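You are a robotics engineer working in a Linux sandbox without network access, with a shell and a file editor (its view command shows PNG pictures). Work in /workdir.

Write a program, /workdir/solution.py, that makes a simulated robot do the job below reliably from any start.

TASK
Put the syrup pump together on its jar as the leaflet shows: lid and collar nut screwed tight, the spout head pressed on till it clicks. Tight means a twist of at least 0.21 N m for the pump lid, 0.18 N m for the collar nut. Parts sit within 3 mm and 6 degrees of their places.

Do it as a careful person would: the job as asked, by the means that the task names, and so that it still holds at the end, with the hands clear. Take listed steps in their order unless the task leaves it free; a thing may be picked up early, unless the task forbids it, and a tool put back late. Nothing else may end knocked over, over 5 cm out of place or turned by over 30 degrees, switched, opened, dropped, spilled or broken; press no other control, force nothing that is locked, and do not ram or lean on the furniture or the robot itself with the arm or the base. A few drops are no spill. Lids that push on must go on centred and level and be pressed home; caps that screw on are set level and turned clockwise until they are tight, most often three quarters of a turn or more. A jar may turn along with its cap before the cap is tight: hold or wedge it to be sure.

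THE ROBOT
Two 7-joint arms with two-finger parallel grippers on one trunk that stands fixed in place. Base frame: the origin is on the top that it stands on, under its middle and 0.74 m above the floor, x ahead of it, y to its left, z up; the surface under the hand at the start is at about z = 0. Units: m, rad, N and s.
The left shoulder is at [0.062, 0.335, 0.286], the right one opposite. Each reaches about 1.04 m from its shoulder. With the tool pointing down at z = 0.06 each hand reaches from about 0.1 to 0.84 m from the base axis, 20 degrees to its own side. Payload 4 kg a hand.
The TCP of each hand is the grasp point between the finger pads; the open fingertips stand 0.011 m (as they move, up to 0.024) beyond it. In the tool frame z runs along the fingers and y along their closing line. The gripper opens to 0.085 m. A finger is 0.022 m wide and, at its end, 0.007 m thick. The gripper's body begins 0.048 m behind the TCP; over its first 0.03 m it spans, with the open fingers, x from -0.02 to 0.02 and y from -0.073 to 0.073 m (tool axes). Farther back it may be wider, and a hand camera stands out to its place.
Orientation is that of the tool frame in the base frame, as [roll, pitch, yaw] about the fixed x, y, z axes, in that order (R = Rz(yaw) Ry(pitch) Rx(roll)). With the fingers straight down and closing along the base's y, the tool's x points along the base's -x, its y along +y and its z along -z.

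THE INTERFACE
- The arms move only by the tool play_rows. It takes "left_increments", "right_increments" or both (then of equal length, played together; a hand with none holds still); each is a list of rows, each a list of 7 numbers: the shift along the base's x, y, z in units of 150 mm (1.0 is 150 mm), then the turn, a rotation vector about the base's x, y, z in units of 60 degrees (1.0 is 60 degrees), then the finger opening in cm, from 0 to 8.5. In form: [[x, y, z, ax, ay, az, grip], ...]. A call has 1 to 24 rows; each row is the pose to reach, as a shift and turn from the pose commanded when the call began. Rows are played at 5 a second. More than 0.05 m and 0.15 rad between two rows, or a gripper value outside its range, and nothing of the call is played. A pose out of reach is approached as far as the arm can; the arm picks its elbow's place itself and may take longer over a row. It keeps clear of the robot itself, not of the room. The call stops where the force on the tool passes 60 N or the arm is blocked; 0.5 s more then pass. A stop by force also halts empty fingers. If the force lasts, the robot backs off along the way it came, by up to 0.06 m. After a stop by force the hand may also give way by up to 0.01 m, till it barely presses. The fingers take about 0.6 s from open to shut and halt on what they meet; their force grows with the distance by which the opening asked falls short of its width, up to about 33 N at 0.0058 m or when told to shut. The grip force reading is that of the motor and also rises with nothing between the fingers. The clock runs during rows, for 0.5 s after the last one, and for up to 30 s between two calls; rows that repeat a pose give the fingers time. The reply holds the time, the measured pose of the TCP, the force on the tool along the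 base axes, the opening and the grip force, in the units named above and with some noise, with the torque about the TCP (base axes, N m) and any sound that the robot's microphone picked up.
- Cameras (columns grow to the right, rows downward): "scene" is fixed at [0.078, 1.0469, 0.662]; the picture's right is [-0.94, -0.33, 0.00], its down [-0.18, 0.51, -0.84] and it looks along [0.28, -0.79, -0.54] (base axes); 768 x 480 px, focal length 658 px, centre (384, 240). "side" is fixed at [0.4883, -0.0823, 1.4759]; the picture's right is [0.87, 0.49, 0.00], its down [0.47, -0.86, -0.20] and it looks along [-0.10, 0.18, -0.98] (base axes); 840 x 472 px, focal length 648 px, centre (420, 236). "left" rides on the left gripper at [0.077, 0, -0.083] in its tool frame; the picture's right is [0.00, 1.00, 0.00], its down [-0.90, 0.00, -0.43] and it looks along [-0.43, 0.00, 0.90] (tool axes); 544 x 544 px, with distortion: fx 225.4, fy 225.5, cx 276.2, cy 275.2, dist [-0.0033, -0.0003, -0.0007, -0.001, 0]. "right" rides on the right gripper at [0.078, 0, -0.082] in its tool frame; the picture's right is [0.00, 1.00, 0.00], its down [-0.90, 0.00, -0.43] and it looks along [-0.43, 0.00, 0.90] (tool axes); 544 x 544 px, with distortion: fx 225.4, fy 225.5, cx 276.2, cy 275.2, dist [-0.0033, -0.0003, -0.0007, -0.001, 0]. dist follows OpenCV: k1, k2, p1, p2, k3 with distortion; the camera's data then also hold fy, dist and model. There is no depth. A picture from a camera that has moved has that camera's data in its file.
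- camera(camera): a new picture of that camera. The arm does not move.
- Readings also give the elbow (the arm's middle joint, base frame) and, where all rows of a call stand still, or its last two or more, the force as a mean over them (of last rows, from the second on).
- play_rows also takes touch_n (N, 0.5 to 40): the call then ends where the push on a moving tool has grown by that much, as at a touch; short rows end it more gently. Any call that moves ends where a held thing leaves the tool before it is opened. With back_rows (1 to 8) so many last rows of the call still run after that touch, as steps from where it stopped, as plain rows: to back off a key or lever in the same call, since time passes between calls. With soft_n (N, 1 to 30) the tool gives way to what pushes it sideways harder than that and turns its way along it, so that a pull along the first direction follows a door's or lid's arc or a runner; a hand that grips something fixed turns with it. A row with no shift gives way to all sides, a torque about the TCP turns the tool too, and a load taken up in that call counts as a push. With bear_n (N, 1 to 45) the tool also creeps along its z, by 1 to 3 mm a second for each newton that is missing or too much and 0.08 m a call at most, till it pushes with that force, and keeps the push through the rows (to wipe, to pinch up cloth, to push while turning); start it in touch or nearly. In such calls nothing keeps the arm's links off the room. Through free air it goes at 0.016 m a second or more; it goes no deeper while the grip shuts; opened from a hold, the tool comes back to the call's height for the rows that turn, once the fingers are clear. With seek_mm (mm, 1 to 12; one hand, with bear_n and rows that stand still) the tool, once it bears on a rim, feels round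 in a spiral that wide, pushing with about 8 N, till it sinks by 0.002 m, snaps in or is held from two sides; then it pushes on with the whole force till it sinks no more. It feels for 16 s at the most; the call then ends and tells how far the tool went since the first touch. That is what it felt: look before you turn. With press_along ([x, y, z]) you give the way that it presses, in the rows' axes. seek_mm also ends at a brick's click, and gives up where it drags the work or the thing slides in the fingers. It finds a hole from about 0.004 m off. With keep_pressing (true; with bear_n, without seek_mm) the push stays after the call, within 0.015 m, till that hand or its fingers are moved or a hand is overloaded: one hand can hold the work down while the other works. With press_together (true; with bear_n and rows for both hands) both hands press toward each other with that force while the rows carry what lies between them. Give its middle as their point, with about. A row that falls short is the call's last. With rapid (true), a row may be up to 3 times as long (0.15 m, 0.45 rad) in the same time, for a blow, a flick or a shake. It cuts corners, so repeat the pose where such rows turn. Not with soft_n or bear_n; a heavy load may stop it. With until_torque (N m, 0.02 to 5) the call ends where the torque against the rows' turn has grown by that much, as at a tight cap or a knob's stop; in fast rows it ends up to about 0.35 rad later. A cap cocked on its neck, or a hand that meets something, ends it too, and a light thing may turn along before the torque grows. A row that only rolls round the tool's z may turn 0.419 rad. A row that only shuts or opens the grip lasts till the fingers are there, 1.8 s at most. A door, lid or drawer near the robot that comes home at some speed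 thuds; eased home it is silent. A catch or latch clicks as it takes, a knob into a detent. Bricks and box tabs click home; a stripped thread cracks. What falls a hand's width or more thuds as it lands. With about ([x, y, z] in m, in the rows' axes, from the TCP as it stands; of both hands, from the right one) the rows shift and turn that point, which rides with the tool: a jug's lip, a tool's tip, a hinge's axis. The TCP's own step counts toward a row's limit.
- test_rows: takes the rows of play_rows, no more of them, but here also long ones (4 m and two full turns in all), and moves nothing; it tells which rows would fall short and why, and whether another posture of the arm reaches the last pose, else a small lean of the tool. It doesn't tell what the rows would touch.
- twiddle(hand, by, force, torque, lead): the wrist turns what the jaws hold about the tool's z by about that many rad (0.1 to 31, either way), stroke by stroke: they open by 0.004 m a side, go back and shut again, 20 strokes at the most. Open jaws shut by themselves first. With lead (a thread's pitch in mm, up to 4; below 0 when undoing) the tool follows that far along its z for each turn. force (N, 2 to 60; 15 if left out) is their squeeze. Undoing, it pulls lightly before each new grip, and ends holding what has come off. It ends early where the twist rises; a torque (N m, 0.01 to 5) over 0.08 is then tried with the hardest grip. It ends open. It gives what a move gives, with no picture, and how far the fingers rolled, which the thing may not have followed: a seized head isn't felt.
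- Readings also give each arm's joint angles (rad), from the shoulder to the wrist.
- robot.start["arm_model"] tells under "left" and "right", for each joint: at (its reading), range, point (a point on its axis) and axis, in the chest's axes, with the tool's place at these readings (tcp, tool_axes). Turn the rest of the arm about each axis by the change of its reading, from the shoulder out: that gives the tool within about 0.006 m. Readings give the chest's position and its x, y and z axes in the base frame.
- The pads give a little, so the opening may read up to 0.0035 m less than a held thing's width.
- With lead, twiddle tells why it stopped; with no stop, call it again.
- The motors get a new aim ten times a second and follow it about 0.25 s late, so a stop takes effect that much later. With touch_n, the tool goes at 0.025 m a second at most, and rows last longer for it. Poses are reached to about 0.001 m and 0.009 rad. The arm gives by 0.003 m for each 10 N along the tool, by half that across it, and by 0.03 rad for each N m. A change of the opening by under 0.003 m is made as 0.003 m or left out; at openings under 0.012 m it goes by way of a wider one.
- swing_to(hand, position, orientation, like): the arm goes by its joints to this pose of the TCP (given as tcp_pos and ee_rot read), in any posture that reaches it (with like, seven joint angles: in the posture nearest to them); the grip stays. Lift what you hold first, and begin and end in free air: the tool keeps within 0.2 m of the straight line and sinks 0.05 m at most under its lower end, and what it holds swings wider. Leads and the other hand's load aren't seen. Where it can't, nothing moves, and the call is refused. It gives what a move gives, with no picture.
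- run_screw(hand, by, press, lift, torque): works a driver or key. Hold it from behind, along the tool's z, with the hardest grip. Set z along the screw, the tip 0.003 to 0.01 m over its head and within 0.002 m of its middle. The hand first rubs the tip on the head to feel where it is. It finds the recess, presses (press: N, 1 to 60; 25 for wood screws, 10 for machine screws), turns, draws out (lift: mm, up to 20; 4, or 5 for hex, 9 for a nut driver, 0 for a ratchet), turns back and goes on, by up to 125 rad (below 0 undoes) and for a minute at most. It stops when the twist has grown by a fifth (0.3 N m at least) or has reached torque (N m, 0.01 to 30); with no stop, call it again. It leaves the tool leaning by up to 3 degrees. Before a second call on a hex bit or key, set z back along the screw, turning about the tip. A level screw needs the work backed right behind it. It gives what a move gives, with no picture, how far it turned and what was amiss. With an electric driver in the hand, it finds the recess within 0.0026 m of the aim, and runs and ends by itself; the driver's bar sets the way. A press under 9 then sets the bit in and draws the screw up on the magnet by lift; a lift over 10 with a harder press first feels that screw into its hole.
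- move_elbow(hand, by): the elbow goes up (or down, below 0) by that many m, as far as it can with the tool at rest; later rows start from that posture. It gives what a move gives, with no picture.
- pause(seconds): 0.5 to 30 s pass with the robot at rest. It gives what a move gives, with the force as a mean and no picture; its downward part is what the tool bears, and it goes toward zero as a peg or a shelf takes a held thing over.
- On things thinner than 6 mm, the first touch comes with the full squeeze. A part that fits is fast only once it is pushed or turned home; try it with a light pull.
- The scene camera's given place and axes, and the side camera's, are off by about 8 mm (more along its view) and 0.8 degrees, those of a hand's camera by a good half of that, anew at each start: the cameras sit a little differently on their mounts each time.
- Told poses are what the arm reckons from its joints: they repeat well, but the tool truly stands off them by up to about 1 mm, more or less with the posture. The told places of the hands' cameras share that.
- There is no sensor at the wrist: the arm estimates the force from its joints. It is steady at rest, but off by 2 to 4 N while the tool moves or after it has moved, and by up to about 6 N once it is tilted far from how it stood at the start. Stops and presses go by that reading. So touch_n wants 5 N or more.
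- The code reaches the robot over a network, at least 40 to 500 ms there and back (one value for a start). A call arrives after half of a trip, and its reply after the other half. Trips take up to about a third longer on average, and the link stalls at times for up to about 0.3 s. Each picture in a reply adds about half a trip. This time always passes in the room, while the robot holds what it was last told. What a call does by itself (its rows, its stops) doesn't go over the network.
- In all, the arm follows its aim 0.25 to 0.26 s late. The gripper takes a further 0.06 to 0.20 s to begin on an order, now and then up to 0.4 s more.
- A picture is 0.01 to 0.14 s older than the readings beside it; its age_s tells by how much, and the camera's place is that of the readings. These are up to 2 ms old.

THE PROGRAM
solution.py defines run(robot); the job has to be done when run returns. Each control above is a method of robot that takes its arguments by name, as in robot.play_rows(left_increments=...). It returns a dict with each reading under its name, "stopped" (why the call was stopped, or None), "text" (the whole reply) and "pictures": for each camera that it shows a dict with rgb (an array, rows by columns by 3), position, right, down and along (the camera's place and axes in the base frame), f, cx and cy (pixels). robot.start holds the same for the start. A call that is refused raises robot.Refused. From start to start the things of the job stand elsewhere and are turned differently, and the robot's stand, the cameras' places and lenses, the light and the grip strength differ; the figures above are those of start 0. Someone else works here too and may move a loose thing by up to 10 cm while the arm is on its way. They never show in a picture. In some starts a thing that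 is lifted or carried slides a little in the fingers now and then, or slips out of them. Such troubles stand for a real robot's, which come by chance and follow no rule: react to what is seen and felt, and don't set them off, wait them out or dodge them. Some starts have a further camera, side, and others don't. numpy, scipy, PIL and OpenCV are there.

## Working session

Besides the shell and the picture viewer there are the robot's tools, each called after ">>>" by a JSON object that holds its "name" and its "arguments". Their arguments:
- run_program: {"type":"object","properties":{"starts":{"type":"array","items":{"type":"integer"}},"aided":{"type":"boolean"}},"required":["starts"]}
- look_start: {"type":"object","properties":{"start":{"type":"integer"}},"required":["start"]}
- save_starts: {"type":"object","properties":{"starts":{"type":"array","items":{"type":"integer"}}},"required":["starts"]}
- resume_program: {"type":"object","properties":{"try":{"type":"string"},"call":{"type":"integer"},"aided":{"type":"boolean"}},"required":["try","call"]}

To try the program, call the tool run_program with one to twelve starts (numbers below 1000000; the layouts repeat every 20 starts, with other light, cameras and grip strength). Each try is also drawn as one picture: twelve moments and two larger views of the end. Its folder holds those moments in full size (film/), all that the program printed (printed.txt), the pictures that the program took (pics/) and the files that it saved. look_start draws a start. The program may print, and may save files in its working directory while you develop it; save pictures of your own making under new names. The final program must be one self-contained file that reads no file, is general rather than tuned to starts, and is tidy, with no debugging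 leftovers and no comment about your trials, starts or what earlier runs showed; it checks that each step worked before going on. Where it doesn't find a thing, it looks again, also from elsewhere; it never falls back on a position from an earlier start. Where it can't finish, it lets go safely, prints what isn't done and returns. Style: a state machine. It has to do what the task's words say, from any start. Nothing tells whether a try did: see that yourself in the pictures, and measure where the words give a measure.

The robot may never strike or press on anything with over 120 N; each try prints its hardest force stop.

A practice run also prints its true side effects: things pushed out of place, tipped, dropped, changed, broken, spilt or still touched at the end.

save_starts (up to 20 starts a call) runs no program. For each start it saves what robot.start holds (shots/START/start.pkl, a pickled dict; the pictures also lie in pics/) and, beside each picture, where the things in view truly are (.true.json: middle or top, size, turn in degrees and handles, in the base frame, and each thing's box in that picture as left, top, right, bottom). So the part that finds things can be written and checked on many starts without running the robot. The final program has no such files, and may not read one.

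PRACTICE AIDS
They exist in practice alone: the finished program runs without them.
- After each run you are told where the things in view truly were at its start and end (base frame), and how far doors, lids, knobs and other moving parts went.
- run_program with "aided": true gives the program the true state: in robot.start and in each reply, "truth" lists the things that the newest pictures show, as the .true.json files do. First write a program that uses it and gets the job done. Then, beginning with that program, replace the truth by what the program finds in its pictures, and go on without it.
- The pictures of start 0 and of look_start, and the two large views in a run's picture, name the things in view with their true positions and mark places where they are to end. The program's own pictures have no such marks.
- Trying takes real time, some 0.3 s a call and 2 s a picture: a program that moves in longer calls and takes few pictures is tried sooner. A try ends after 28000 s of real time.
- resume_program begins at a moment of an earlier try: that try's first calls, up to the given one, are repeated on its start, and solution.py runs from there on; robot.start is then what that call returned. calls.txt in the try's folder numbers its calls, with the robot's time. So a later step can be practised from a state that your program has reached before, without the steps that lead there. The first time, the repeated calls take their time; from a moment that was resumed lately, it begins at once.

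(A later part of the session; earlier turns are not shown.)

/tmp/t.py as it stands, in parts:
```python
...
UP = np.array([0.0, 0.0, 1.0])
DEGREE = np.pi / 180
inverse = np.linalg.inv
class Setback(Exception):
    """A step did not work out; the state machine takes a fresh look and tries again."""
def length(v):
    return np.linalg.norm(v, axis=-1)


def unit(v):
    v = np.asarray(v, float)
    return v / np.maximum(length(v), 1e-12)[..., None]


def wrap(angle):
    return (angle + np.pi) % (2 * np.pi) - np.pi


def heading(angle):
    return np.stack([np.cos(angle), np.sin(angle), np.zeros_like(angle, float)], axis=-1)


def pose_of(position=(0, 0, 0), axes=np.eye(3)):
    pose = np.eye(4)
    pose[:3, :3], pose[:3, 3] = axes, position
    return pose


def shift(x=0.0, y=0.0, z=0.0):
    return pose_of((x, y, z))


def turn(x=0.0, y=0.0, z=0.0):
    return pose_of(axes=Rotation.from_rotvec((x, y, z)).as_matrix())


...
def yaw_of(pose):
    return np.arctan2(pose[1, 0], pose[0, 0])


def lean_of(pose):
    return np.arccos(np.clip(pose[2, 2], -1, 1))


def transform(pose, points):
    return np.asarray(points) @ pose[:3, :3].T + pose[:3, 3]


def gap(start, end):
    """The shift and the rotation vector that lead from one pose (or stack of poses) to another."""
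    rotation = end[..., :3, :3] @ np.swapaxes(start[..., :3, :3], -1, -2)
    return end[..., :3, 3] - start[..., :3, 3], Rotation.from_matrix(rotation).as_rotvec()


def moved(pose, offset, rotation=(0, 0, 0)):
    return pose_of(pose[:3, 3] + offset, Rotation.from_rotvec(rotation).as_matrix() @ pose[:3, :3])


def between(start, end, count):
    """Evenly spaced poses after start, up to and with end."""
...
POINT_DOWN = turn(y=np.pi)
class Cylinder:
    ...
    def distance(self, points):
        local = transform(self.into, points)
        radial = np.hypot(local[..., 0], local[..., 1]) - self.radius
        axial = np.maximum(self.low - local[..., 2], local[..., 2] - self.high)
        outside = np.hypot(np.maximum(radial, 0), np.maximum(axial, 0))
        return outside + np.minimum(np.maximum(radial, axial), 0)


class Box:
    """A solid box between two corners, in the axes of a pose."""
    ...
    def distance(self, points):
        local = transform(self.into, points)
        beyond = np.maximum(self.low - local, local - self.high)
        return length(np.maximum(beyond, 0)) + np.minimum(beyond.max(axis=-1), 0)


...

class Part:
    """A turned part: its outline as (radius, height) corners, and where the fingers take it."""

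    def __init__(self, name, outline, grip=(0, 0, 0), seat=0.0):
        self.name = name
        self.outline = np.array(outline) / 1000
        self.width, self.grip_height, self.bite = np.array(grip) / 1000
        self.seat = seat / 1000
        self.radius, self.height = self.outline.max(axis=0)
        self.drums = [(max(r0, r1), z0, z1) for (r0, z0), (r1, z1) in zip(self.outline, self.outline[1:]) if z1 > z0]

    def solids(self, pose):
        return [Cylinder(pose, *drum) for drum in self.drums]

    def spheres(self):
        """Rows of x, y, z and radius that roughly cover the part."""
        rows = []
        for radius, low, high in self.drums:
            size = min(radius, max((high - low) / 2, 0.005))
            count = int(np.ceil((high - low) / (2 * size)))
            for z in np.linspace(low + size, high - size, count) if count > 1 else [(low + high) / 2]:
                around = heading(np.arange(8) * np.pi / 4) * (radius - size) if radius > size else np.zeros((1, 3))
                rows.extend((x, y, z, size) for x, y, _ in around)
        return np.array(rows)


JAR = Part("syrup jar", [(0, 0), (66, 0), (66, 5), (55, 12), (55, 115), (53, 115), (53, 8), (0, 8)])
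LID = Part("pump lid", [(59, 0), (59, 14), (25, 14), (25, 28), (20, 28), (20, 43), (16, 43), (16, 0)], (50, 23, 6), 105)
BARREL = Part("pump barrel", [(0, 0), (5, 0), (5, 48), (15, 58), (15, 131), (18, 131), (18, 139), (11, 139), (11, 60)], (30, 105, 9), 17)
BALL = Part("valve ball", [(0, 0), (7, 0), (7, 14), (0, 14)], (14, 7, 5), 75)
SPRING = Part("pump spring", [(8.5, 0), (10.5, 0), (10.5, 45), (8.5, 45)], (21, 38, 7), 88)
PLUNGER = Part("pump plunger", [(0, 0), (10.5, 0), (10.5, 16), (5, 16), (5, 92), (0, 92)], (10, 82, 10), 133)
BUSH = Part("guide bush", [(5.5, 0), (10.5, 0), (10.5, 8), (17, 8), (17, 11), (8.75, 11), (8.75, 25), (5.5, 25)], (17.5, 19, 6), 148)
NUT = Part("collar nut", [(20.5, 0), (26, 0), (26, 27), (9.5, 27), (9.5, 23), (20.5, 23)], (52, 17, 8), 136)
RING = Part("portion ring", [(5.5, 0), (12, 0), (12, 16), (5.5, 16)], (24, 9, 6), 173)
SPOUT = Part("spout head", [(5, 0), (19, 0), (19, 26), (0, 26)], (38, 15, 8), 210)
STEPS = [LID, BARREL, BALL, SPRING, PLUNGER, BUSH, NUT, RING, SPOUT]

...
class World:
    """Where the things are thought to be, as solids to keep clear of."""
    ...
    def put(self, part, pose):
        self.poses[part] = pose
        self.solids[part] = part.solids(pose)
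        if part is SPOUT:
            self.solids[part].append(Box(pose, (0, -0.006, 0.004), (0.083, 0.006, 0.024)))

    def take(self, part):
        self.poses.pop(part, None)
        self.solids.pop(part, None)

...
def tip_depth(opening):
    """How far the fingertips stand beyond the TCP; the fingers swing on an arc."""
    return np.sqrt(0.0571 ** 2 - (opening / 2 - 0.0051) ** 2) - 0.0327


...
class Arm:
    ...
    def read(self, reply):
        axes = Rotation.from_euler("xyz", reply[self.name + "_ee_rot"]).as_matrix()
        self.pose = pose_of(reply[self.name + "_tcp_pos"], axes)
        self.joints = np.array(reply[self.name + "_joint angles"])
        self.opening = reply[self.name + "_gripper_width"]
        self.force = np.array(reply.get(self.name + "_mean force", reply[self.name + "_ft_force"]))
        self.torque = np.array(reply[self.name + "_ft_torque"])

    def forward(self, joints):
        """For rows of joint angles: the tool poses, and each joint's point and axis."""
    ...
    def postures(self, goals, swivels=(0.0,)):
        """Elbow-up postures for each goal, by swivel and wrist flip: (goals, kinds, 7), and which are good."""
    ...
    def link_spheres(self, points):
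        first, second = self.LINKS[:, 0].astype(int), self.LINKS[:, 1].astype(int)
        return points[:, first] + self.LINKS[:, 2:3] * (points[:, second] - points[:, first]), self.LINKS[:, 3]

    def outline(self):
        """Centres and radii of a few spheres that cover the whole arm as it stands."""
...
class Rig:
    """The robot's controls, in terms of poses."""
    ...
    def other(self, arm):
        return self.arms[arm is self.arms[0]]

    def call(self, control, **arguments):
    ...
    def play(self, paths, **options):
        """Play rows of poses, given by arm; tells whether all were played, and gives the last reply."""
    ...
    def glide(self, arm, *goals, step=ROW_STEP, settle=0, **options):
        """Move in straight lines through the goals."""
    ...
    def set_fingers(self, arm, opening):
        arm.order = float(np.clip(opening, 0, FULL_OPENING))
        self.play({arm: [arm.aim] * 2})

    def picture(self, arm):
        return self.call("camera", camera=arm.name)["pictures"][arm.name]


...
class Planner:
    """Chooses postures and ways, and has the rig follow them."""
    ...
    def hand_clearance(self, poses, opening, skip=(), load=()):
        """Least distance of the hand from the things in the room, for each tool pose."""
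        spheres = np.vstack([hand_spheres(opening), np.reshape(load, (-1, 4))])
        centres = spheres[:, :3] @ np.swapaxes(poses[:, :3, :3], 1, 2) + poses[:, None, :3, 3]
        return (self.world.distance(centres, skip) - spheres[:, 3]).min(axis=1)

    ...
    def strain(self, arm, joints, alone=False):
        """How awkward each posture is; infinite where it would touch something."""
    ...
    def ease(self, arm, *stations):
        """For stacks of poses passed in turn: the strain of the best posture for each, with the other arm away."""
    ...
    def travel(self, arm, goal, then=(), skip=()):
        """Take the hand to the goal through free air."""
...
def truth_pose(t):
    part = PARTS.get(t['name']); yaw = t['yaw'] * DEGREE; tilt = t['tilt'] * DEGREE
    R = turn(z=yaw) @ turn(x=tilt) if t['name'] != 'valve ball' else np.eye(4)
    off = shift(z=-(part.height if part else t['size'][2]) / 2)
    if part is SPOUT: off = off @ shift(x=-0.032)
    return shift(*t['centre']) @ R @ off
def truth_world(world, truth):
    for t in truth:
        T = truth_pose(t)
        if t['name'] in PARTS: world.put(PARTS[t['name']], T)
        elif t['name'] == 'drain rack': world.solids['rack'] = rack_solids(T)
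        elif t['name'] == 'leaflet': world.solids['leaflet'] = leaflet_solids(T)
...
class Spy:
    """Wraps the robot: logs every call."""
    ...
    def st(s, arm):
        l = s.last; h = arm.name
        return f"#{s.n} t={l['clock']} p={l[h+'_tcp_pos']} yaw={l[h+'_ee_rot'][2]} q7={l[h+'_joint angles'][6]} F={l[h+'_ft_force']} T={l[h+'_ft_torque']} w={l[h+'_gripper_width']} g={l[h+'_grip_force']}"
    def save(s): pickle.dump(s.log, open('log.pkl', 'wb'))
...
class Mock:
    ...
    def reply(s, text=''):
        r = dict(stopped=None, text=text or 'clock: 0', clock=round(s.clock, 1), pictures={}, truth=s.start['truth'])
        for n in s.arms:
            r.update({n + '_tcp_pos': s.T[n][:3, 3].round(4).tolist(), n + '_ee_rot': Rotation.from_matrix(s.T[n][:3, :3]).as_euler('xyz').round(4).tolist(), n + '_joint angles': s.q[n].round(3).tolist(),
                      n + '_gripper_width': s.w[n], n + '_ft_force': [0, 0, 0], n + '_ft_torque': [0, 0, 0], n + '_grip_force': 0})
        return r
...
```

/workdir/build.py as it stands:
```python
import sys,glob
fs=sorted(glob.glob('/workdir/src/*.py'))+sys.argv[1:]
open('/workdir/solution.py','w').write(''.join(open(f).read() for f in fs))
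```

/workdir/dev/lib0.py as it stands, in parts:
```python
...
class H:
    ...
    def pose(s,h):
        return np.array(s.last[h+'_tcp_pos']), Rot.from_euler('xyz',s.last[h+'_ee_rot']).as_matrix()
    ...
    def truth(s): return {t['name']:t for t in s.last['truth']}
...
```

>>> {"name": "resume_program", "arguments": {"try": "007_start8", "call": 80, "aided": true}}

```text
start 8: the program ran to its end; ended at 150 s after 32 calls; force stops 0; side effects: none; picture: runs/008_start8/film.png
truly, at the start (base frame, m): syrup jar middle [0.274, 0.041, 0.058], turned -86.0 degrees; pump barrel middle [0.33, -0.34, 0.014], turned -36.0 degrees; valve ball middle [0.188, -0.103, 0.007], turned -76.0 degrees; pump spring middle [0.561, -0.142, 0.023], turned -16.0 degrees; pump plunger middle [0.329, -0.187, 0.054], turned -88.0 degrees; guide bush middle [0.415, -0.23, 0.013], turned -130.0 degrees; portion ring middle [0.269, -0.288, 0.008], turned 75.0 degrees; pump lid middle [0.332, 0.223, 0.022], turned 6.0 degrees; collar nut middle [0.156, 0.282, 0.014], turned -1.0 degrees; spout head middle [0.503, -0.036, 0.013], turned -59.0 degrees; leaflet middle [0.637, 0.292, 0.133], turned -89.0 degrees; drain rack middle [0.328, -0.162, 0.027], turned -88.0 degrees
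truly, at the end (base frame, m): syrup jar middle [0.277, 0.042, 0.058], turned -98.0 degrees; pump barrel middle [0.33, -0.34, 0.014], turned -36.0 degrees; valve ball middle [0.188, -0.103, 0.007], turned -76.0 degrees; pump spring middle [0.561, -0.142, 0.023], turned -16.0 degrees; pump plunger middle [0.329, -0.187, 0.054], turned -88.0 degrees; guide bush middle [0.415, -0.23, 0.013], turned -130.0 degrees; portion ring middle [0.269, -0.288, 0.008], turned 75.0 degrees; pump lid middle [0.277, 0.042, 0.127], turned 172.0 degrees; collar nut middle [0.156, 0.282, 0.014], turned -1.0 degrees; spout head middle [0.503, -0.036, 0.013], turned -59.0 degrees; drain rack middle [0.328, -0.162, 0.027], turned -88.0 degrees; leaflet middle [0.637, 0.292, 0.133], turned -89.0 degrees
 'right_elbow', "left joints allow a turn about the tool's z of", 'chest position', 'chest axes', 'truth', 'pictures', 'arm_model'])
start hand -130.0 lid -126.0 0.106 jar -86.0 Tz 0.01 Fz 10.6 w 0.0515 0.1393
0.20 hand -141.3 lid -137.0 0.106 jar -86.0 Tz 0.13 Fz 2.5 w 0.0515 0.1392
0.40 hand -153.0 lid -149.0 0.105 jar -86.0 Tz 0.18 Fz 8.0 w 0.0515 0.1391
0.44 hand -155.0 lid -151.0 0.105 jar -86.0 Tz 0.05 Fz 4.4 w 0.0515 0.139
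0.48 hand -157.3 lid -153.0 0.105 jar -86.0 Tz 0.09 Fz 7.1 w 0.0515 0.139
0.52 hand -159.7 lid -156.0 0.105 jar -86.0 Tz 0.15 Fz 1.7 w 0.0515 0.139
0.56 hand -161.9 lid -158.0 0.105 jar -86.0 Tz 0.12 Fz 9.5 w 0.0515 0.1389
0.60 hand -164.0 lid -160.0 0.105 jar -86.0 Tz 0.13 Fz 6.8 w 0.0515 0.1389
0.64 hand -166.3 lid -162.0 0.105 jar -86.0 Tz 0.31 Fz 3.6 w 0.0515 0.1388
0.68 hand -168.4 lid -164.0 0.105 jar -86.0 Tz 0.29 Fz 8.4 w 0.0515 0.1387
0.72 hand -170.7 lid -166.0 0.105 jar -86.0 Tz 0.33 Fz 7.1 w 0.0515 0.1387
0.76 hand -173.1 lid -168.0 0.105 jar -86.0 Tz 0.23 Fz 5.9 w 0.0515 0.1387
0.80 hand -175.2 lid -170.0 0.105 jar -86.0 Tz 0.23 Fz 8.2 w 0.0515 0.1387
0.84 hand -177.6 lid -173.0 0.105 jar -86.0 Tz 0.28 Fz 8.4 w 0.0515 0.1386
0.88 hand -179.9 lid -175.0 0.105 jar -86.0 Tz 0.3 Fz 7.8 w 0.0515 0.1386
0.92 hand 178.2 lid -176.0 0.105 jar -86.0 Tz 0.64 Fz 6.5 w 0.0515 0.1386
0.96 hand 175.5 lid -176.0 0.105 jar -86.0 Tz 0.43 Fz 7.1 w 0.0515 0.1385
1.00 hand 173.1 lid -176.0 0.105 jar -86.0 Tz 0.36 Fz 5.8 w 0.0512 0.1386
1.04 hand 172.0 lid -177.0 0.105 jar -86.0 Tz 0.68 Fz 4.0 w 0.0507 0.1385
1.08 hand 169.6 lid -179.0 0.105 jar -88.0 Tz 1.07 Fz 8.6 w 0.0512 0.1386
1.12 hand 167.2 lid 179.0 0.105 jar -91.0 Tz 0.6 Fz 7.5 w 0.0512 0.1386
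1.16 hand 165.4 lid 178.0 0.105 jar -92.0 Tz 1.01 Fz 6.7 w 0.0512 0.1386
1.20 hand 163.1 lid 176.0 0.105 jar -94.0 Tz 1.1 Fz 8.1 w 0.0512 0.1385
1.24 hand 160.8 lid 175.0 0.105 jar -95.0 Tz 1.1 Fz 7.5 w 0.0512 0.1385
1.28 hand 158.3 lid 173.0 0.105 jar -96.0 Tz 1.15 Fz 7.3 w 0.0515 0.1386
1.32 hand 156.0 lid 172.0 0.105 jar -98.0 Tz 0.97 Fz 4.7 w 0.0515 0.1386
1.36 hand 153.7 lid 172.0 0.105 jar -98.0 Tz 0.87 Fz 5.3 w 0.0521 0.1386
1.40 hand 151.4 lid 172.0 0.105 jar -98.0 Tz 0.78 Fz 7.9 w 0.0521 0.1385
1.44 hand 148.8 lid 172.0 0.105 jar -98.0 Tz 0.74 Fz 6.6 w 0.0521 0.1385
1.48 hand 146.4 lid 172.0 0.105 jar -98.0 Tz 0.53 Fz 8.5 w 0.0521 0.1385
1.52 hand 143.8 lid 172.0 0.105 jar -98.0 Tz 0.46 Fz 7.2 w 0.0515 0.1385
open hand 143.5 lid 172.0 0.105 jar -98.0 Tz 0.01 Fz -0.2 w 0.0753 0.1385
```

```bash
cd /workdir
python3 - <<'EOF'
import re
s=open('/workdir/src/20_parts.py').read()
a=s.index('class Part:'); b=s.index('    def solids(self, pose):')
s=s[:a]+'''class Part:
    """A turned part: its outline as (radius, height) corners, the band that the fingers take, and its seat's height."""

    def __init__(self, name, outline, band=(0, 0, 0), seat=0.0, slant=0):
        self.name = name
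        self.outline = np.array(outline) / 1000
        self.width, self.band_low, self.band_high = np.array(band) / 1000
        self.seat, self.slant = seat / 1000, slant * DEGREE
        self.radius, self.height = self.outline.max(axis=0)
        self.drums = [(max(r0, r1), z0, z1) for (r0, z0), (r1, z1) in zip(self.outline, self.outline[1:]) if z1 > z0]

'''+s[b:]
a=s.index('JAR = Part'); b=s.index('STEPS = ')
s=s[:a]+'''JAR = Part("syrup jar", [(0, 0), (66, 0), (66, 5), (55, 12), (55, 115), (53, 115), (53, 8), (0, 8)])
LID = Part("pump lid", [(59, 0), (59, 14), (26, 14), (26, 28), (20, 28), (20, 43), (16, 43), (16, 0)], (52, 17, 28), 105, 30)
BARREL = Part("pump barrel", [(0, 0), (5, 0), (5, 48), (15, 58), (15, 131), (18, 131), (18, 139), (11, 139), (11, 60)], (30, 95, 125), 17, 75)
BALL = Part("valve ball", [(0, 0), (7, 0), (7, 14), (0, 14)], (14, 2, 9), 75, 45)
SPRING = Part("pump spring", [(8.5, 0), (10.5, 0), (10.5, 45), (8.5, 45)], (21, 30, 45), 88, 60)
PLUNGER = Part("pump plunger", [(0, 0), (10.5, 0), (10.5, 16), (5, 16), (5, 92), (0, 92)], (10, 70, 92), 133, 60)
BUSH = Part("guide bush", [(5.5, 0), (10.5, 0), (10.5, 8), (17, 8), (17, 11), (8.75, 11), (8.75, 25), (5.5, 25)], (17.5, 13, 25), 148, 15)
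NUT = Part("collar nut", [(20.5, 0), (26, 0), (26, 27), (9.5, 27), (9.5, 23), (20.5, 23)], (52, 13, 27), 136, 15)
RING = Part("portion ring", [(5.5, 0), (12, 0), (12, 16), (5.5, 16)], (24, 4, 16), 173, 15)
SPOUT = Part("spout head", [(5, 0), (19, 0), (19, 26), (0, 26)], (38, 7, 26), 210, 15)
'''+s[b:]
open('/workdir/src/20_parts.py','w').write(s)
EOF
cat > dev/exp3.py <<'EOF'


PAD_HALF = 0.011
SPINS = np.arange(24) * np.pi / 12


def holds_for(part, pose):
    """Tool poses in the part's frame that pinch its band, and what each costs."""
    lying = lean_of(pose) > 30 * DEGREE
    level = np.arctan2(pose[2, 1], pose[2, 0])
    holds, costs = [], []
    for tilt in np.array([0, 15, -15, 30, -30, 45, -45, 60, -60]) * DEGREE:
        if part is BARREL:
            aside, low = 0.010, part.band_low
        else:
            aside, low = PAD_HALF - 0.006 * min(1, abs(tilt) / (45 * DEGREE)), part.band_low
        side = 1 if tilt <= 0 else -1
        corner = shift(-side * aside, 0, low) @ POINT_DOWN @ turn(y=tilt) @ shift(-side * PAD_HALF, 0, -tip_depth(part.width))
        for spin in ([level, level + np.pi] if lying else SPINS):
            holds.append(turn(z=spin) @ corner)
            costs.append(abs(abs(tilt) - 45 * DEGREE) + 0.3 * (tilt < 0) if lying else 2.5 * abs(tilt))
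    return np.array(holds), np.array(costs)


def tilt_of(hold):
    return np.arccos(np.clip(-hold[2, 2], -1, 1))


class Exp:
    def __init__(s, robot):
        s.spy = Spy(robot); s.rig = Rig(s.spy); s.world = World(s.rig.arms); s.pl = Planner(s.rig, s.world); s.see()
        L = s.spy.truth.get('leaflet')
        if L:
            T = truth_pose(L); back = T[:3, 1]; k = np.argmax(np.abs(back[:2])); sg = np.sign(back[k])
            edge = max(sg * transform(T, [(x, 0.097, 0)])[0, k] for x in (-0.21, 0.21))
            s.world.solids['wall'] = [Box(turn(z=np.arctan2(*(sg * np.eye(2)[k])[::-1])), (edge + 0.01, -2, -1), (3, 2, 3))]

    def see(s, skip=()):
        s.spy.truth.update({t['name']: t for t in s.spy.last.get('truth', [])})
        truth_world(s.world, [t for t in s.spy.truth.values() if t['name'] not in skip])
        for p, T in list(s.world.poses.items()):
            if lean_of(T) < 0.05 and p is not SPOUT: s.world.put(p, pose_of(T[:3, 3]))

    def tr(s, part):
        s.spy.truth.update({t['name']: t for t in s.spy.last.get('truth', [])}); t = s.spy.truth[part.name]
        return f"{part.name} c={t['centre']} z={t['foot_top_z']} yaw={t['yaw']} tilt={t['tilt']}"

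    def inhand(s, arm, part, tag):
        s.tr(part); t = s.spy.truth[part.name]
        print('  ', tag, 'in hand', (transform(inverse(arm.pose), t['centre']) * 1000).round(1), 'tilt', t['tilt'], 'w', arm.opening, '#%d' % s.spy.n)

    def plan(s, part, targets, slant):
        pl, world = s.pl, s.world; pose = world.poses[part]
        holds, cost = holds_for(part, pose); G = pose @ holds
        op = min(0.085, part.width + 0.016)
        room = np.min([pl.hand_clearance(G @ shift(z=-d), op, skip=[part, 'table']) for d in (0, 0.02, 0.05)], axis=0)
        low = pl.hand_clearance(G, part.width, skip=[k for k in world.solids if k not in ('table', part)])
        ok = (room > 0.002) & (low > -0.0006) & (np.array([tilt_of(h) for h in holds]) < slant + 0.01)
        if not ok.any(): return None
        out = []
        for arm in s.rig.arms:
            c = np.full(len(G), np.inf); c[ok] = pl.ease(arm, G[ok] @ shift(z=-0.05), G[ok]) + 60 * np.maximum(0, 0.015 - room[ok]) + cost[ok]
            for i in np.argsort(c)[:10]:
                if not np.isfinite(c[i]): break
                P = targets @ holds[i]
                d = pl.ease(arm, shift(z=0.02 + (part.height if part in (BARREL, PLUNGER) else 0.07)) @ P, P) + np.where(pl.hand_clearance(P, op, skip=[part] + s.fitted) > 0.004, 0, np.inf)
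                d += 0.1 * length(gap(np.tile(G[i], (len(P), 1, 1)), P)[1]) + 1.5 * length(G[i, :3, 3] - arm.base)
                j = np.argmin(d)
                if np.isfinite(d[j]): out.append((c[i] + d[j], arm.name, i, arm, holds[i], targets[j]))
        return min(out, key=lambda o: o[:3])[3:] if out else None

    def park(s, arm, busy=None, poses=()):
        C = np.array([pose_of(arm.base + heading(az) * 0.25 + UP * 0.45) @ turn(z=az + np.pi) @ POINT_DOWN for az in np.arange(-3, 4) * np.pi / 6])
        J, good = arm.postures(C); J, good = J[:, 0], good[:, 0]
        cost = np.where(good, s.pl.strain(arm, J, alone=True), np.inf) + 0.5 * length(C[:, :3, 3] - arm.aim[:3, 3])
        cost[s.pl.hand_clearance(C, 0.085) < 0.04] = np.inf
        if busy:
            K, g = busy.postures(np.array(poses)); K = K[g]; P, pts, _ = busy.forward(K); cen, rad = busy.link_spheres(pts)
            cen = np.concatenate([cen, (P @ shift(z=-0.09))[:, None, :3, 3]], axis=1).reshape(-1, 3); rad = np.tile(np.r_[rad, 0.11], len(K))
            P, pts, _ = arm.forward(J); own, orad = arm.link_spheres(pts)
            own = np.concatenate([own, (P @ shift(z=-0.09))[:, None, :3, 3]], axis=1); orad = np.r_[orad, 0.11]
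            apart = (length(own[:, :, None] - cen) - orad[:, None] - rad).min(axis=(1, 2)); cost += 20 * np.maximum(0, 0.12 - apart)
        goal = C[np.argmin(cost)]
        if length(gap(arm.aim, goal)[0]) > 0.01: s.pl.travel(arm, goal)

    def screw(s, arm, part, torque):
        rig = s.rig; total = 0
        for stroke in range(8):
            span = min(2.7 - arm.joints[6] * -np.sign(arm.axes[6, 2]) * -1 if False else 3.0, 3.0)
            allowed = s.spy.last[arm.name + " joints allow a turn about the tool's z of"] if arm.name + " joints allow a turn about the tool's z of" in s.spy.last else None
            sense = np.sign(arm.axes[6, 2]); span = min(3.2, 2.6 - sense * arm.joints[6])
            if span > 0.3:
                start = arm.aim; n = int(span / 0.14)
                path = [shift(z=-0.004 * k * 0.14 / 6.283) @ start @ turn(z=k * 0.14) for k in range(1, n + 1)]
                whole, r = rig.play({arm: path}, until_torque=torque); total += wrap(yaw_of(start) - yaw_of(arm.pose) - 2) + 2
                print('  stroke', round(total, 2), s.tr(part), 'jar', s.spy.truth['syrup jar']['yaw'], s.spy.st(arm))
                if r['stopped']:
                    for k in range(2):
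                        start = arm.aim; whole, r = rig.play({arm: [start @ turn(z=k * 0.03) for k in range(1, 20)]}, until_torque=torque + 0.1)
                        print('  slow', round(wrap(yaw_of(start) - yaw_of(arm.pose)), 2), s.tr(part), 'jar', s.spy.truth['syrup jar']['yaw'], s.spy.st(arm))
                    return
            rig.set_fingers(arm, part.width + 0.014)
            back = min(3.2, 2.4 + sense * arm.joints[6]); start = arm.aim
            rig.play({arm: [start @ turn(z=-a) for a in np.linspace(0, back, int(back / 0.4) + 2)[1:]]}); rig.set_fingers(arm, 0)

    def step(s, part):
        rig, pl, world, spy = s.rig, s.pl, s.world, s.spy
        s.see(); jar = pose_of(world.poses[JAR][:3, 3] * (1, 1, 0)); jyaw = spy.truth['syrup jar']['yaw'] * DEGREE
        targets = np.array([jar @ shift(z=part.seat) @ turn(z=a) for a in (SPINS if part is not SPOUT else [jyaw])])
        lift = {BARREL: 0.06, BALL: 0.085, SPRING: 0.04}.get(part, 0)
        plan = s.plan(part, shift(z=lift) @ targets, part.slant); final = plan is not None
        if not final:
            spots = [jar @ shift(*(heading(a) * r)) for a in np.arange(12) * np.pi / 6 for r in (0.15, 0.22)]
            spots = [T for T in spots if world.distance(T[:3, 3] + UP * 0.02, skip=['table', part]) > part.radius + 0.05 and 0.2 < T[0, 3] < 0.6 and abs(T[1, 3]) < 0.3]
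            plan = s.plan(part, np.array([T @ turn(z=a) for T in spots for a in SPINS[::3]]), 9)
            if plan is None: raise Setback('no plan for ' + part.name)
        arm, hold, target = plan; oth = rig.other(arm); G = world.poses[part] @ hold
        print('==', part.name, arm.name, 'tilt', round(tilt_of(hold) / DEGREE), 'final', final, 't', spy.last['clock'], '#%d' % spy.n)
        s.park(oth, arm, [G, target @ hold, shift(z=0.12) @ target @ hold])
        arm.order = min(0.085, part.width + 0.016); before = world.poses[part]
        pl.travel(arm, G @ shift(z=-0.05), then=[G]); spy.tag = 'hover ' + part.name; rig.picture(arm); s.see()
        if length(world.poses[part][:3, 3] - before[:3, 3]) > 0.004: print('   moved', s.tr(part)); return False
        rig.glide(arm, G @ shift(z=-0.015)); w, r = rig.glide(arm, G, step=0.005, touch_n=10)
        rig.set_fingers(arm, 0); s.inhand(arm, part, 'grip'); spy.tag = 'grip ' + part.name; rig.picture(arm)
        if abs(arm.opening - part.width) > 0.005:
            print('   bad grip'); rig.set_fingers(arm, part.width + 0.016); rig.glide(arm, G @ shift(z=-0.05)); return False
        world.take(part); sp = part.spheres(); arm.load = np.column_stack([transform(inverse(hold), sp[:, :3]), sp[:, 3]])
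        rig.glide(arm, shift(z=0.04) @ arm.aim); s.inhand(arm, part, 'lift')
        top = max([world.poses[p][2, 3] + p.height for p in s.fitted]) if final else 0
        over = shift(z=top + 0.012 - target[2, 3]) @ target @ hold
        side = unit(over[:3, 0] * (1, 1, 0)) * -0.05
        if final:
            pl.travel(arm, moved(over, side + UP * 0.02), then=[over, target @ hold]); s.inhand(arm, part, 'look'); spy.tag = 'look ' + part.name; rig.picture(arm)
            s.see(skip=[part.name]); d = (world.poses[JAR][:3, 3] - jar[:3, 3]) * (1, 1, 0); over, target = moved(over, d), moved(target, d)
            rig.glide(arm, over)
        else: pl.travel(arm, over, then=[target @ hold])
        s.inhand(arm, part, 'over'); spy.tag = 'over ' + part.name; rig.picture(arm)
        if arm.opening < part.width - 0.005:
            print('   LOST', s.tr(part)); arm.load = np.zeros((0, 4)); rig.call('pause', seconds=2); print('   ', s.tr(part)); spy.tag = 'lost ' + part.name; rig.picture(arm); return False
        off = np.array(spy.truth[part.name]['centre']) - transform(arm.pose @ inverse(hold), [0.032 * (part is SPOUT), 0, part.height / 2])
        if length(off) > 0.0015: print('   SLID', (off * 1000).round(1)); over, target = moved(over, -off), moved(target, -off); rig.glide(arm, over)
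        end = target @ hold
        if final:
            path = between(over, shift(z=-lift - 0.012) @ end, 80); room = pl.hand_clearance(path, part.width + 0.004, skip=[PLUNGER])
            end = path[np.argmax(np.r_[room < 0.002, True]) - 1]
        else: end = shift(z=-0.003) @ end
        w, r = rig.glide(arm, end, step=0.004, touch_n=8); print('   down', s.tr(part), spy.st(arm)); s.inhand(arm, part, 'down'); spy.tag = 'down ' + part.name; rig.picture(arm)
        if final and part in (LID, NUT): s.screw(arm, part, 0.3)
        if final and part is SPOUT:
            for f in (10, 20, 30, 40):
                rig.play({arm: [arm.aim] * 6}, bear_n=f); print('   press', f, s.tr(part), s.tr(PLUNGER), spy.st(arm))
                if 'click' in spy.last['text']: break
            rig.glide(arm, shift(z=0.004) @ arm.aim)
        rig.set_fingers(arm, part.width + 0.016); arm.load = np.zeros((0, 4))
        rig.glide(arm, arm.aim @ shift(z=-0.03), shift(z=0.04) @ arm.aim @ shift(z=-0.03)); spy.tag = 'after ' + part.name; rig.picture(arm); print('   after', s.tr(part))
        return final

    def run(s):
        s.fitted = [JAR]
        for a in s.rig.arms: s.park(a)
        for a in s.rig.arms: s.rig.picture(a); s.see()
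        for part in STEPS:
            for attempt in range(4):
                if s.step(part): break
            else: raise Setback('gave up')
            s.fitted.append(part)
        for part in STEPS: print(s.tr(part))


def run(robot):
    e = Exp(robot)
    try: e.run()
    except Setback as err: print('SETBACK', err)
    finally: e.spy.save()
EOF
python3 build.py dev/common.py dev/exp3.py && cat solution.py dev/mock.py > /tmp/t.py && cat >> /tmp/t.py <<'EOF'
for tilt in (0,0.3,-0.3,0.78,-0.78):
    pass
H,c=holds_for(RING,np.eye(4))
for k in (0,24,48,120,144):
    h=H[k]; print(round(tilt_of(h)/DEGREE), (transform(h,[(-0.011,0,tip_depth(0.024)),(0.011,0,tip_depth(0.024)),(0.078,0,-0.082)])*1000).round(1).tolist())
import time
for i in range(20):
    m=Mock(i); e=Exp(m); e.fitted=[JAR]; t0=time.time(); o=[]
    jar = pose_of(e.world.poses[JAR][:3, 3] * (1, 1, 0))
    for part in STEPS:
        if part not in e.world.poses: o.append('?'); continue
        targets = np.array([jar @ shift(z=part.seat+{BARREL: 0.06, BALL: 0.085, SPRING: 0.04}.get(part, 0)) @ turn(z=a) for a in (SPINS if part is not SPOUT else [e.spy.truth['syrup jar']['yaw']*DEGREE])])
        p=e.plan(part,targets,part.slant); o.append('--' if p is None else p[0].name[0]+str(round(tilt_of(p[1])/DEGREE)))
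        e.world.put(part,jar@shift(z=part.seat)); e.fitted.append(part)
    print(i,o,round(time.time()-t0,1))
EOF
python3 /tmp/t.py
```

```text
0 [[11.0, 0.0, 4.0], [-11.0, 0.0, 4.0], [-78.0, 0.0, 110.0]]
15 [[9.0, 0.0, 4.0], [-12.3, 0.0, 9.7], [-49.5, 0.0, 129.4]]
15 [[12.3, 0.0, 9.7], [-9.0, 0.0, 4.0], [-101.1, 0.0, 89.0]]
45 [[5.0, 0.0, 4.0], [-10.6, 0.0, 19.6], [17.0, 0.0, 141.9]]
45 [[10.6, 0.0, 19.6], [-5.0, 0.0, 4.0], [-127.3, 0.0, 31.6]]
0 ['l0', 'r45', 'r0', 'r0', 'r45', 'l0', 'r15', 'r0', '--'] 2.8
1 ['l0', '--', 'r0', 'r0', 'r45', 'l0', 'r15', 'l0', '--'] 2.7
2 ['r0', 'r60', 'r0', 'r0', 'r45', 'r15', 'l15', 'r0', '--'] 2.5
3 ['r0', 'l45', 'l0', 'l0', 'l45', 'l0', 'l15', 'r0', '--'] 2.9
4 ['r0', '--', 'l0', 'l0', 'r45', 'r0', 'l15', 'l0', '--'] 3.4
5 ['l15', '--', 'r0', 'l0', 'r45', 'r0', 'r15', 'r0', '--'] 2.9
6 ['l0', 'l60', 'r0', 'r0', 'r45', 'l0', 'r15', 'r0', '--'] 2.9
7 ['l15', '--', 'l0', 'r0', 'r45', 'r0', 'r15', 'r0', '--'] 3.0
8 ['r0', '--', 'l0', 'r0', 'r45', 'r0', 'r15', 'l0', '--'] 2.8
9 ['l0', '--', 'r0', 'l0', 'r45', 'r0', 'r15', 'l0', '--'] 3.7
10 ['l0', '--', 'l0', 'r0', 'r45', 'l0', 'r15', 'l0', '--'] 2.8
11 ['l0', '--', 'l0', 'r0', 'r45', 'l0', 'l15', 'r0', '--'] 3.6
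12 ['r15', 'l60', 'l0', 'l0', 'r45', 'r0', 'l15', 'l0', '--'] 3.0
13 ['r15', 'r45', 'l0', 'l0', 'r45', 'r0', 'r15', 'l0', '--'] 3.1
14 ['l0', 'l45', 'l15', 'l0', 'r45', 'l0', 'r15', 'r0', '--'] 3.5
15 ['l15', '--', 'l0', 'r0', 'r45', 'r0', 'r15', 'l0', '--'] 3.5
16 ['r0', '--', 'l30', 'l0', 'r45', 'r0', 'r15', 'r0', '--'] 3.3
17 ['l0', 'l45', 'r0', 'l0', 'r45', 'l0', 'l15', 'l0', '--'] 3.2
18 ['l0', 'l60', 'l15', 'l0', 'r45', 'l0', 'l15', 'l0', '--'] 3.5
19 ['r0', '--', 'l15', 'l0', 'r45', 'l0', 'r15', 'r0', '--'] 3.5
```

```bash
cd /workdir && python3 - <<'EOF'
s=open('/workdir/dev/exp3.py').read()
s=s.replace("low = pl.hand_clearance(G, part.width, skip=[k for k in world.solids if k not in ('table', part)])","low = np.minimum(pl.hand_clearance(G, part.width, skip=[k for k in world.solids if k != 'table']), pl.hand_clearance(G, op, skip=[k for k in world.solids if k != part]))")
s=s.replace("        if not ok.any(): return None","        if part is BARREL and DEBUG: print([(round(tilt_of(h)/DEGREE), round(r*1000), round(l*1000), round(c,1), [round(pl.ease(a, g[None]@shift(z=-0.05), g[None])[0],1) for a in s.rig.arms]) for h,r,l,c,g in zip(holds,room,low,cost,G) if l>-0.002])\n        if not ok.any(): return None")
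s=s.replace("PAD_HALF = 0.011","DEBUG = False\nPAD_HALF = 0.011")
open('/workdir/dev/exp3.py','w').write(s)
EOF
python3 build.py dev/common.py dev/exp3.py && cat solution.py dev/mock.py > /tmp/t.py && cat >> /tmp/t.py <<'EOF'
import time
np.set_printoptions(legacy='1.25')
DEBUG=True
for i in range(20):
    m=Mock(i); e=Exp(m); e.fitted=[JAR]; t0=time.time(); o=[]
    jar = pose_of(e.world.poses[JAR][:3, 3] * (1, 1, 0))
    for part in STEPS:
        if part not in e.world.poses: o.append('?'); continue
        targets = np.array([jar @ shift(z=part.seat+{BARREL: 0.06, BALL: 0.085, SPRING: 0.04}.get(part, 0)) @ turn(z=a) for a in (SPINS if part is not SPOUT else [e.spy.truth['syrup jar']['yaw']*DEGREE])])
        p=e.plan(part,targets,part.slant); o.append('--' if p is None else p[0].name[0]+str(round(tilt_of(p[1])/DEGREE)))
        e.world.put(part,jar@shift(z=part.seat)); e.fitted.append(part)
    b=e.spy.truth['pump barrel']; print(i,o,b['centre'],b['yaw']+90)
EOF
python3 /tmp/t.py
```

```text
[(15, 16, 1, 0.8, [inf, 1.2]), (30, 20, 5, 0.6, [inf, 0.7]), (45, 24, 8, 0.0, [inf, 0.7]), (45, 24, 8, 0.3, [inf, 0.8]), (60, 25, 9, 0.3, [inf, inf]), (60, 25, 9, 0.6, [inf, inf])]
0 ['l0', 'r45', 'r0', 'r0', 'l0', 'l0', 'r0', 'r0', 'r0'] [0.252, -0.164, 0.022] 103.0
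[(15, -14, 1, 0.8, [inf, inf]), (30, -17, 1, 0.3, [0.0, 0.1]), (30, -17, 5, 0.6, [0.3, 0.2]), (45, -14, 8, 0.0, [0.0, 0.0]), (45, -14, 8, 0.3, [0.0, 0.1]), (60, -4, 9, 0.3, [0.0, 0.2]), (60, -4, 9, 0.6, [0.0, 0.3])]
1 ['l0', '--', 'r0', 'r0', 'l0', 'l0', 'r0', 'l0', '--'] [0.251, -0.233, 0.016] 243.0
[(15, -61, 1, 0.8, [inf, inf]), (30, -39, 5, 0.6, [inf, inf]), (45, -27, 8, 0.0, [inf, inf]), (45, -16, 8, 0.3, [inf, inf]), (60, -19, 9, 0.3, [0.4, 0.3]), (60, 17, 9, 0.6, [0.3, 0.6])]
2 ['r0', 'r60', 'r0', 'r0', 'l0', 'r15', 'l0', 'r0', 'l15'] [0.374, -0.157, 0.014] 217.0
[(15, 11, 1, 0.8, [inf, 1.3]), (30, 13, 5, 0.6, [inf, inf]), (45, 13, 8, 0.0, [0.5, inf]), (45, 13, 8, 0.3, [0.6, inf]), (60, 19, 9, 0.3, [0.4, inf]), (60, 19, 9, 0.6, [0.4, inf])]
3 ['r0', 'l45', 'l0', 'l0', 'r0', 'l0', 'l0', 'r0', '--'] [0.174, -0.17, 0.014] 10.0
[(15, -76, 1, 0.8, [inf, inf]), (30, -66, 5, 0.6, [inf, inf]), (45, -69, 8, 0.0, [inf, inf]), (45, -35, 8, 0.3, [inf, inf]), (60, -42, 9, 0.3, [inf, inf]), (60, 7, 9, 0.6, [inf, inf])]
4 ['r0', '--', 'l0', 'l0', 'r0', 'r0', 'l15', 'l0', 'l0'] [0.293, -0.306, 0.014] 1.0
[(15, -101, 1, 0.8, [inf, inf]), (30, -81, 5, 0.6, [inf, inf]), (45, -98, 8, 0.0, [inf, inf]), (45, -48, 8, 0.3, [inf, inf]), (60, -58, 9, 0.3, [inf, inf]), (60, -5, 9, 0.6, [inf, inf])]
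5 ['l15', '--', 'r0', 'l0', 'r0', 'r0', 'r0', 'r0', 'l15'] [0.511, -0.142, 0.014] 195.0
[(15, -26, 1, 0.8, [inf, 1.5]), (30, -22, 1, 0.3, [inf, inf]), (30, -22, 5, 0.6, [inf, inf]), (45, -21, 8, 0.0, [inf, 0.8]), (45, -21, 8, 0.3, [inf, 1.1]), (60, 4, 9, 0.3, [0.2, 0.5]), (60, 4, 9, 0.6, [0.2, 0.5])]
6 ['l0', 'l60', 'r0', 'r0', 'r0', 'l0', 'r0', 'r0', 'r0'] [0.434, -0.133, 0.016] 63.0
[(15, -14, 1, 0.8, [inf, inf]), (30, -11, 5, 0.6, [0.7, 0.6]), (45, -6, 8, 0.0, [0.0, 0.0]), (45, -6, 8, 0.3, [0.0, 0.2]), (60, -7, 9, 0.3, [0.0, 0.0]), (60, -7, 9, 0.6, [0.0, 0.1])]
7 ['l15', '--', 'l0', 'r0', 'r0', 'r0', 'r0', 'r0', 'l0'] [0.329, -0.202, 0.014] 253.0
[(15, 50, 1, 0.8, [inf, 1.2]), (30, 50, 5, 0.6, [inf, 0.9]), (45, 50, 8, 0.0, [inf, inf]), (45, 50, 8, 0.3, [inf, inf]), (60, 50, 9, 0.3, [inf, inf]), (60, 50, 9, 0.6, [inf, inf])]
8 ['r0', 'r30', 'l0', 'r0', 'r0', 'r0', 'r15', 'l0', 'r0'] [0.33, -0.34, 0.014] 54.0
[(15, -5, 1, 0.8, [1.3, inf]), (30, -3, 5, 0.6, [0.8, inf]), (45, -11, 8, 0.0, [0.7, inf]), (45, -11, 8, 0.3, [1.0, inf]), (60, -19, 9, 0.3, [0.7, 0.1]), (60, -19, 9, 0.6, [0.7, 0.5])]
9 ['l0', '--', 'r0', 'l0', 'r0', 'r0', 'l0', 'l0', 'r0'] [0.251, 0.051, 0.014] 251.0
[(15, -89, 1, 0.8, [inf, inf]), (30, -63, 5, 0.6, [inf, inf]), (45, -69, 8, 0.0, [inf, inf]), (45, -69, 8, 0.3, [inf, inf]), (60, -47, 9, 0.3, [inf, inf]), (60, -34, 9, 0.6, [inf, inf])]
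10 ['l0', '--', 'l0', 'r0', 'l0', 'l0', 'r0', 'l0', 'l15'] [0.146, -0.002, 0.014] 1.0
[(15, -17, 1, 0.8, [inf, inf]), (30, -14, 1, 0.3, [inf, inf]), (30, -14, 5, 0.6, [inf, inf]), (45, -19, 8, 0.0, [inf, 0.0]), (45, -19, 8, 0.3, [inf, 0.1]), (60, -21, 9, 0.3, [inf, 0.0]), (60, -21, 9, 0.6, [inf, 0.1])]
11 ['l0', '--', 'l0', 'r0', 'r0', 'l0', 'r0', 'r0', 'r15'] [0.397, -0.227, 0.016] 139.0
[(15, 26, 1, 0.8, [inf, inf]), (30, 29, 5, 0.6, [inf, inf]), (45, 30, 8, 0.0, [inf, inf]), (45, 30, 8, 0.3, [inf, inf]), (60, 31, 9, 0.3, [0.6, inf]), (60, 31, 9, 0.6, [0.7, inf])]
12 ['r15', 'l60', 'l0', 'l0', 'r0', 'r0', 'l0', 'l0', 'l0'] [0.257, -0.122, 0.016] 88.0
[(15, -8, 1, 0.8, [1.6, 1.1]), (30, 7, 5, 0.6, [0.9, 0.4]), (45, 10, 8, 0.0, [0.4, 0.1]), (45, 13, 8, 0.3, [0.4, 0.2]), (60, 15, 9, 0.3, [0.1, 0.2]), (60, 15, 9, 0.6, [0.1, 0.2])]
13 ['r15', 'r45', 'l0', 'l0', 'l0', 'r0', 'r0', 'l0', 'l0'] [0.376, -0.184, 0.014] -50.0
[(15, 20, 1, 0.8, [1.0, inf]), (30, 23, 5, 0.6, [0.4, inf]), (45, 26, 8, 0.0, [0.0, 0.8]), (45, 26, 8, 0.3, [0.2, 0.8]), (60, 27, 9, 0.3, [0.0, 0.1]), (60, 27, 9, 0.6, [0.0, 0.1])]
14 ['l0', 'l45', 'l15', 'l0', 'r0', 'l0', 'r0', 'r0', 'r0'] [0.482, -0.011, 0.014] -80.0
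[(15, -19, 1, 0.8, [inf, inf]), (30, -10, 5, 0.6, [inf, inf]), (45, -11, 8, 0.0, [inf, inf]), (45, 4, 8, 0.3, [inf, inf]), (60, -10, 9, 0.3, [inf, inf]), (60, 24, 9, 0.6, [inf, inf])]
15 ['l15', '--', 'l0', 'r0', 'r0', 'r0', 'r0', 'l0', 'r15'] [0.275, -0.241, 0.014] -1.0
[(15, -61, 1, 0.8, [inf, inf]), (30, -59, 5, 0.6, [inf, inf]), (45, -38, 8, 0.0, [inf, inf]), (45, -38, 8, 0.3, [inf, inf]), (60, -23, 9, 0.3, [0.6, 0.6]), (60, -23, 9, 0.6, [0.6, 0.6])]
16 ['r0', '--', 'l30', 'l0', 'r0', 'r0', 'l0', 'r0', 'r15'] [0.473, -0.094, 0.014] -71.0
[(15, -6, 1, 0.8, [inf, inf]), (30, 47, 5, 0.6, [0.7, inf]), (45, 27, 8, 0.0, [0.1, 0.6]), (45, 60, 8, 0.3, [0.4, 0.6]), (60, 63, 9, 0.3, [0.3, 0.1]), (60, 73, 9, 0.6, [0.3, 0.1])]
17 ['l0', 'l45', 'r0', 'l0', 'l0', 'l0', 'r0', 'l0', '--'] [0.327, 0.178, 0.014] 51.0
[(15, -74, 1, 0.8, [inf, inf]), (30, -56, 5, 0.6, [inf, inf]), (45, -57, 8, 0.0, [inf, inf]), (45, -30, 8, 0.3, [inf, inf]), (60, -43, 9, 0.3, [0.7, 0.6]), (60, 6, 9, 0.6, [0.7, 1.2])]
18 ['l0', 'l60', 'l15', 'l0', 'l0', 'l0', 'l0', 'l0', 'r15'] [0.3, 0.072, 0.014] 241.0
[(15, -8, 1, 0.8, [1.1, inf]), (30, -12, 5, 0.6, [0.5, inf]), (45, -17, 8, 0.0, [0.2, 0.6]), (45, -17, 8, 0.3, [0.5, 0.7]), (60, -18, 9, 0.3, [0.1, 0.1]), (60, -18, 9, 0.6, [0.1, 0.2])]
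19 ['r0', '--', 'l15', 'l0', 'r0', 'l0', 'r0', 'r0', 'r15'] [0.388, -0.062, 0.016] 261.0
```

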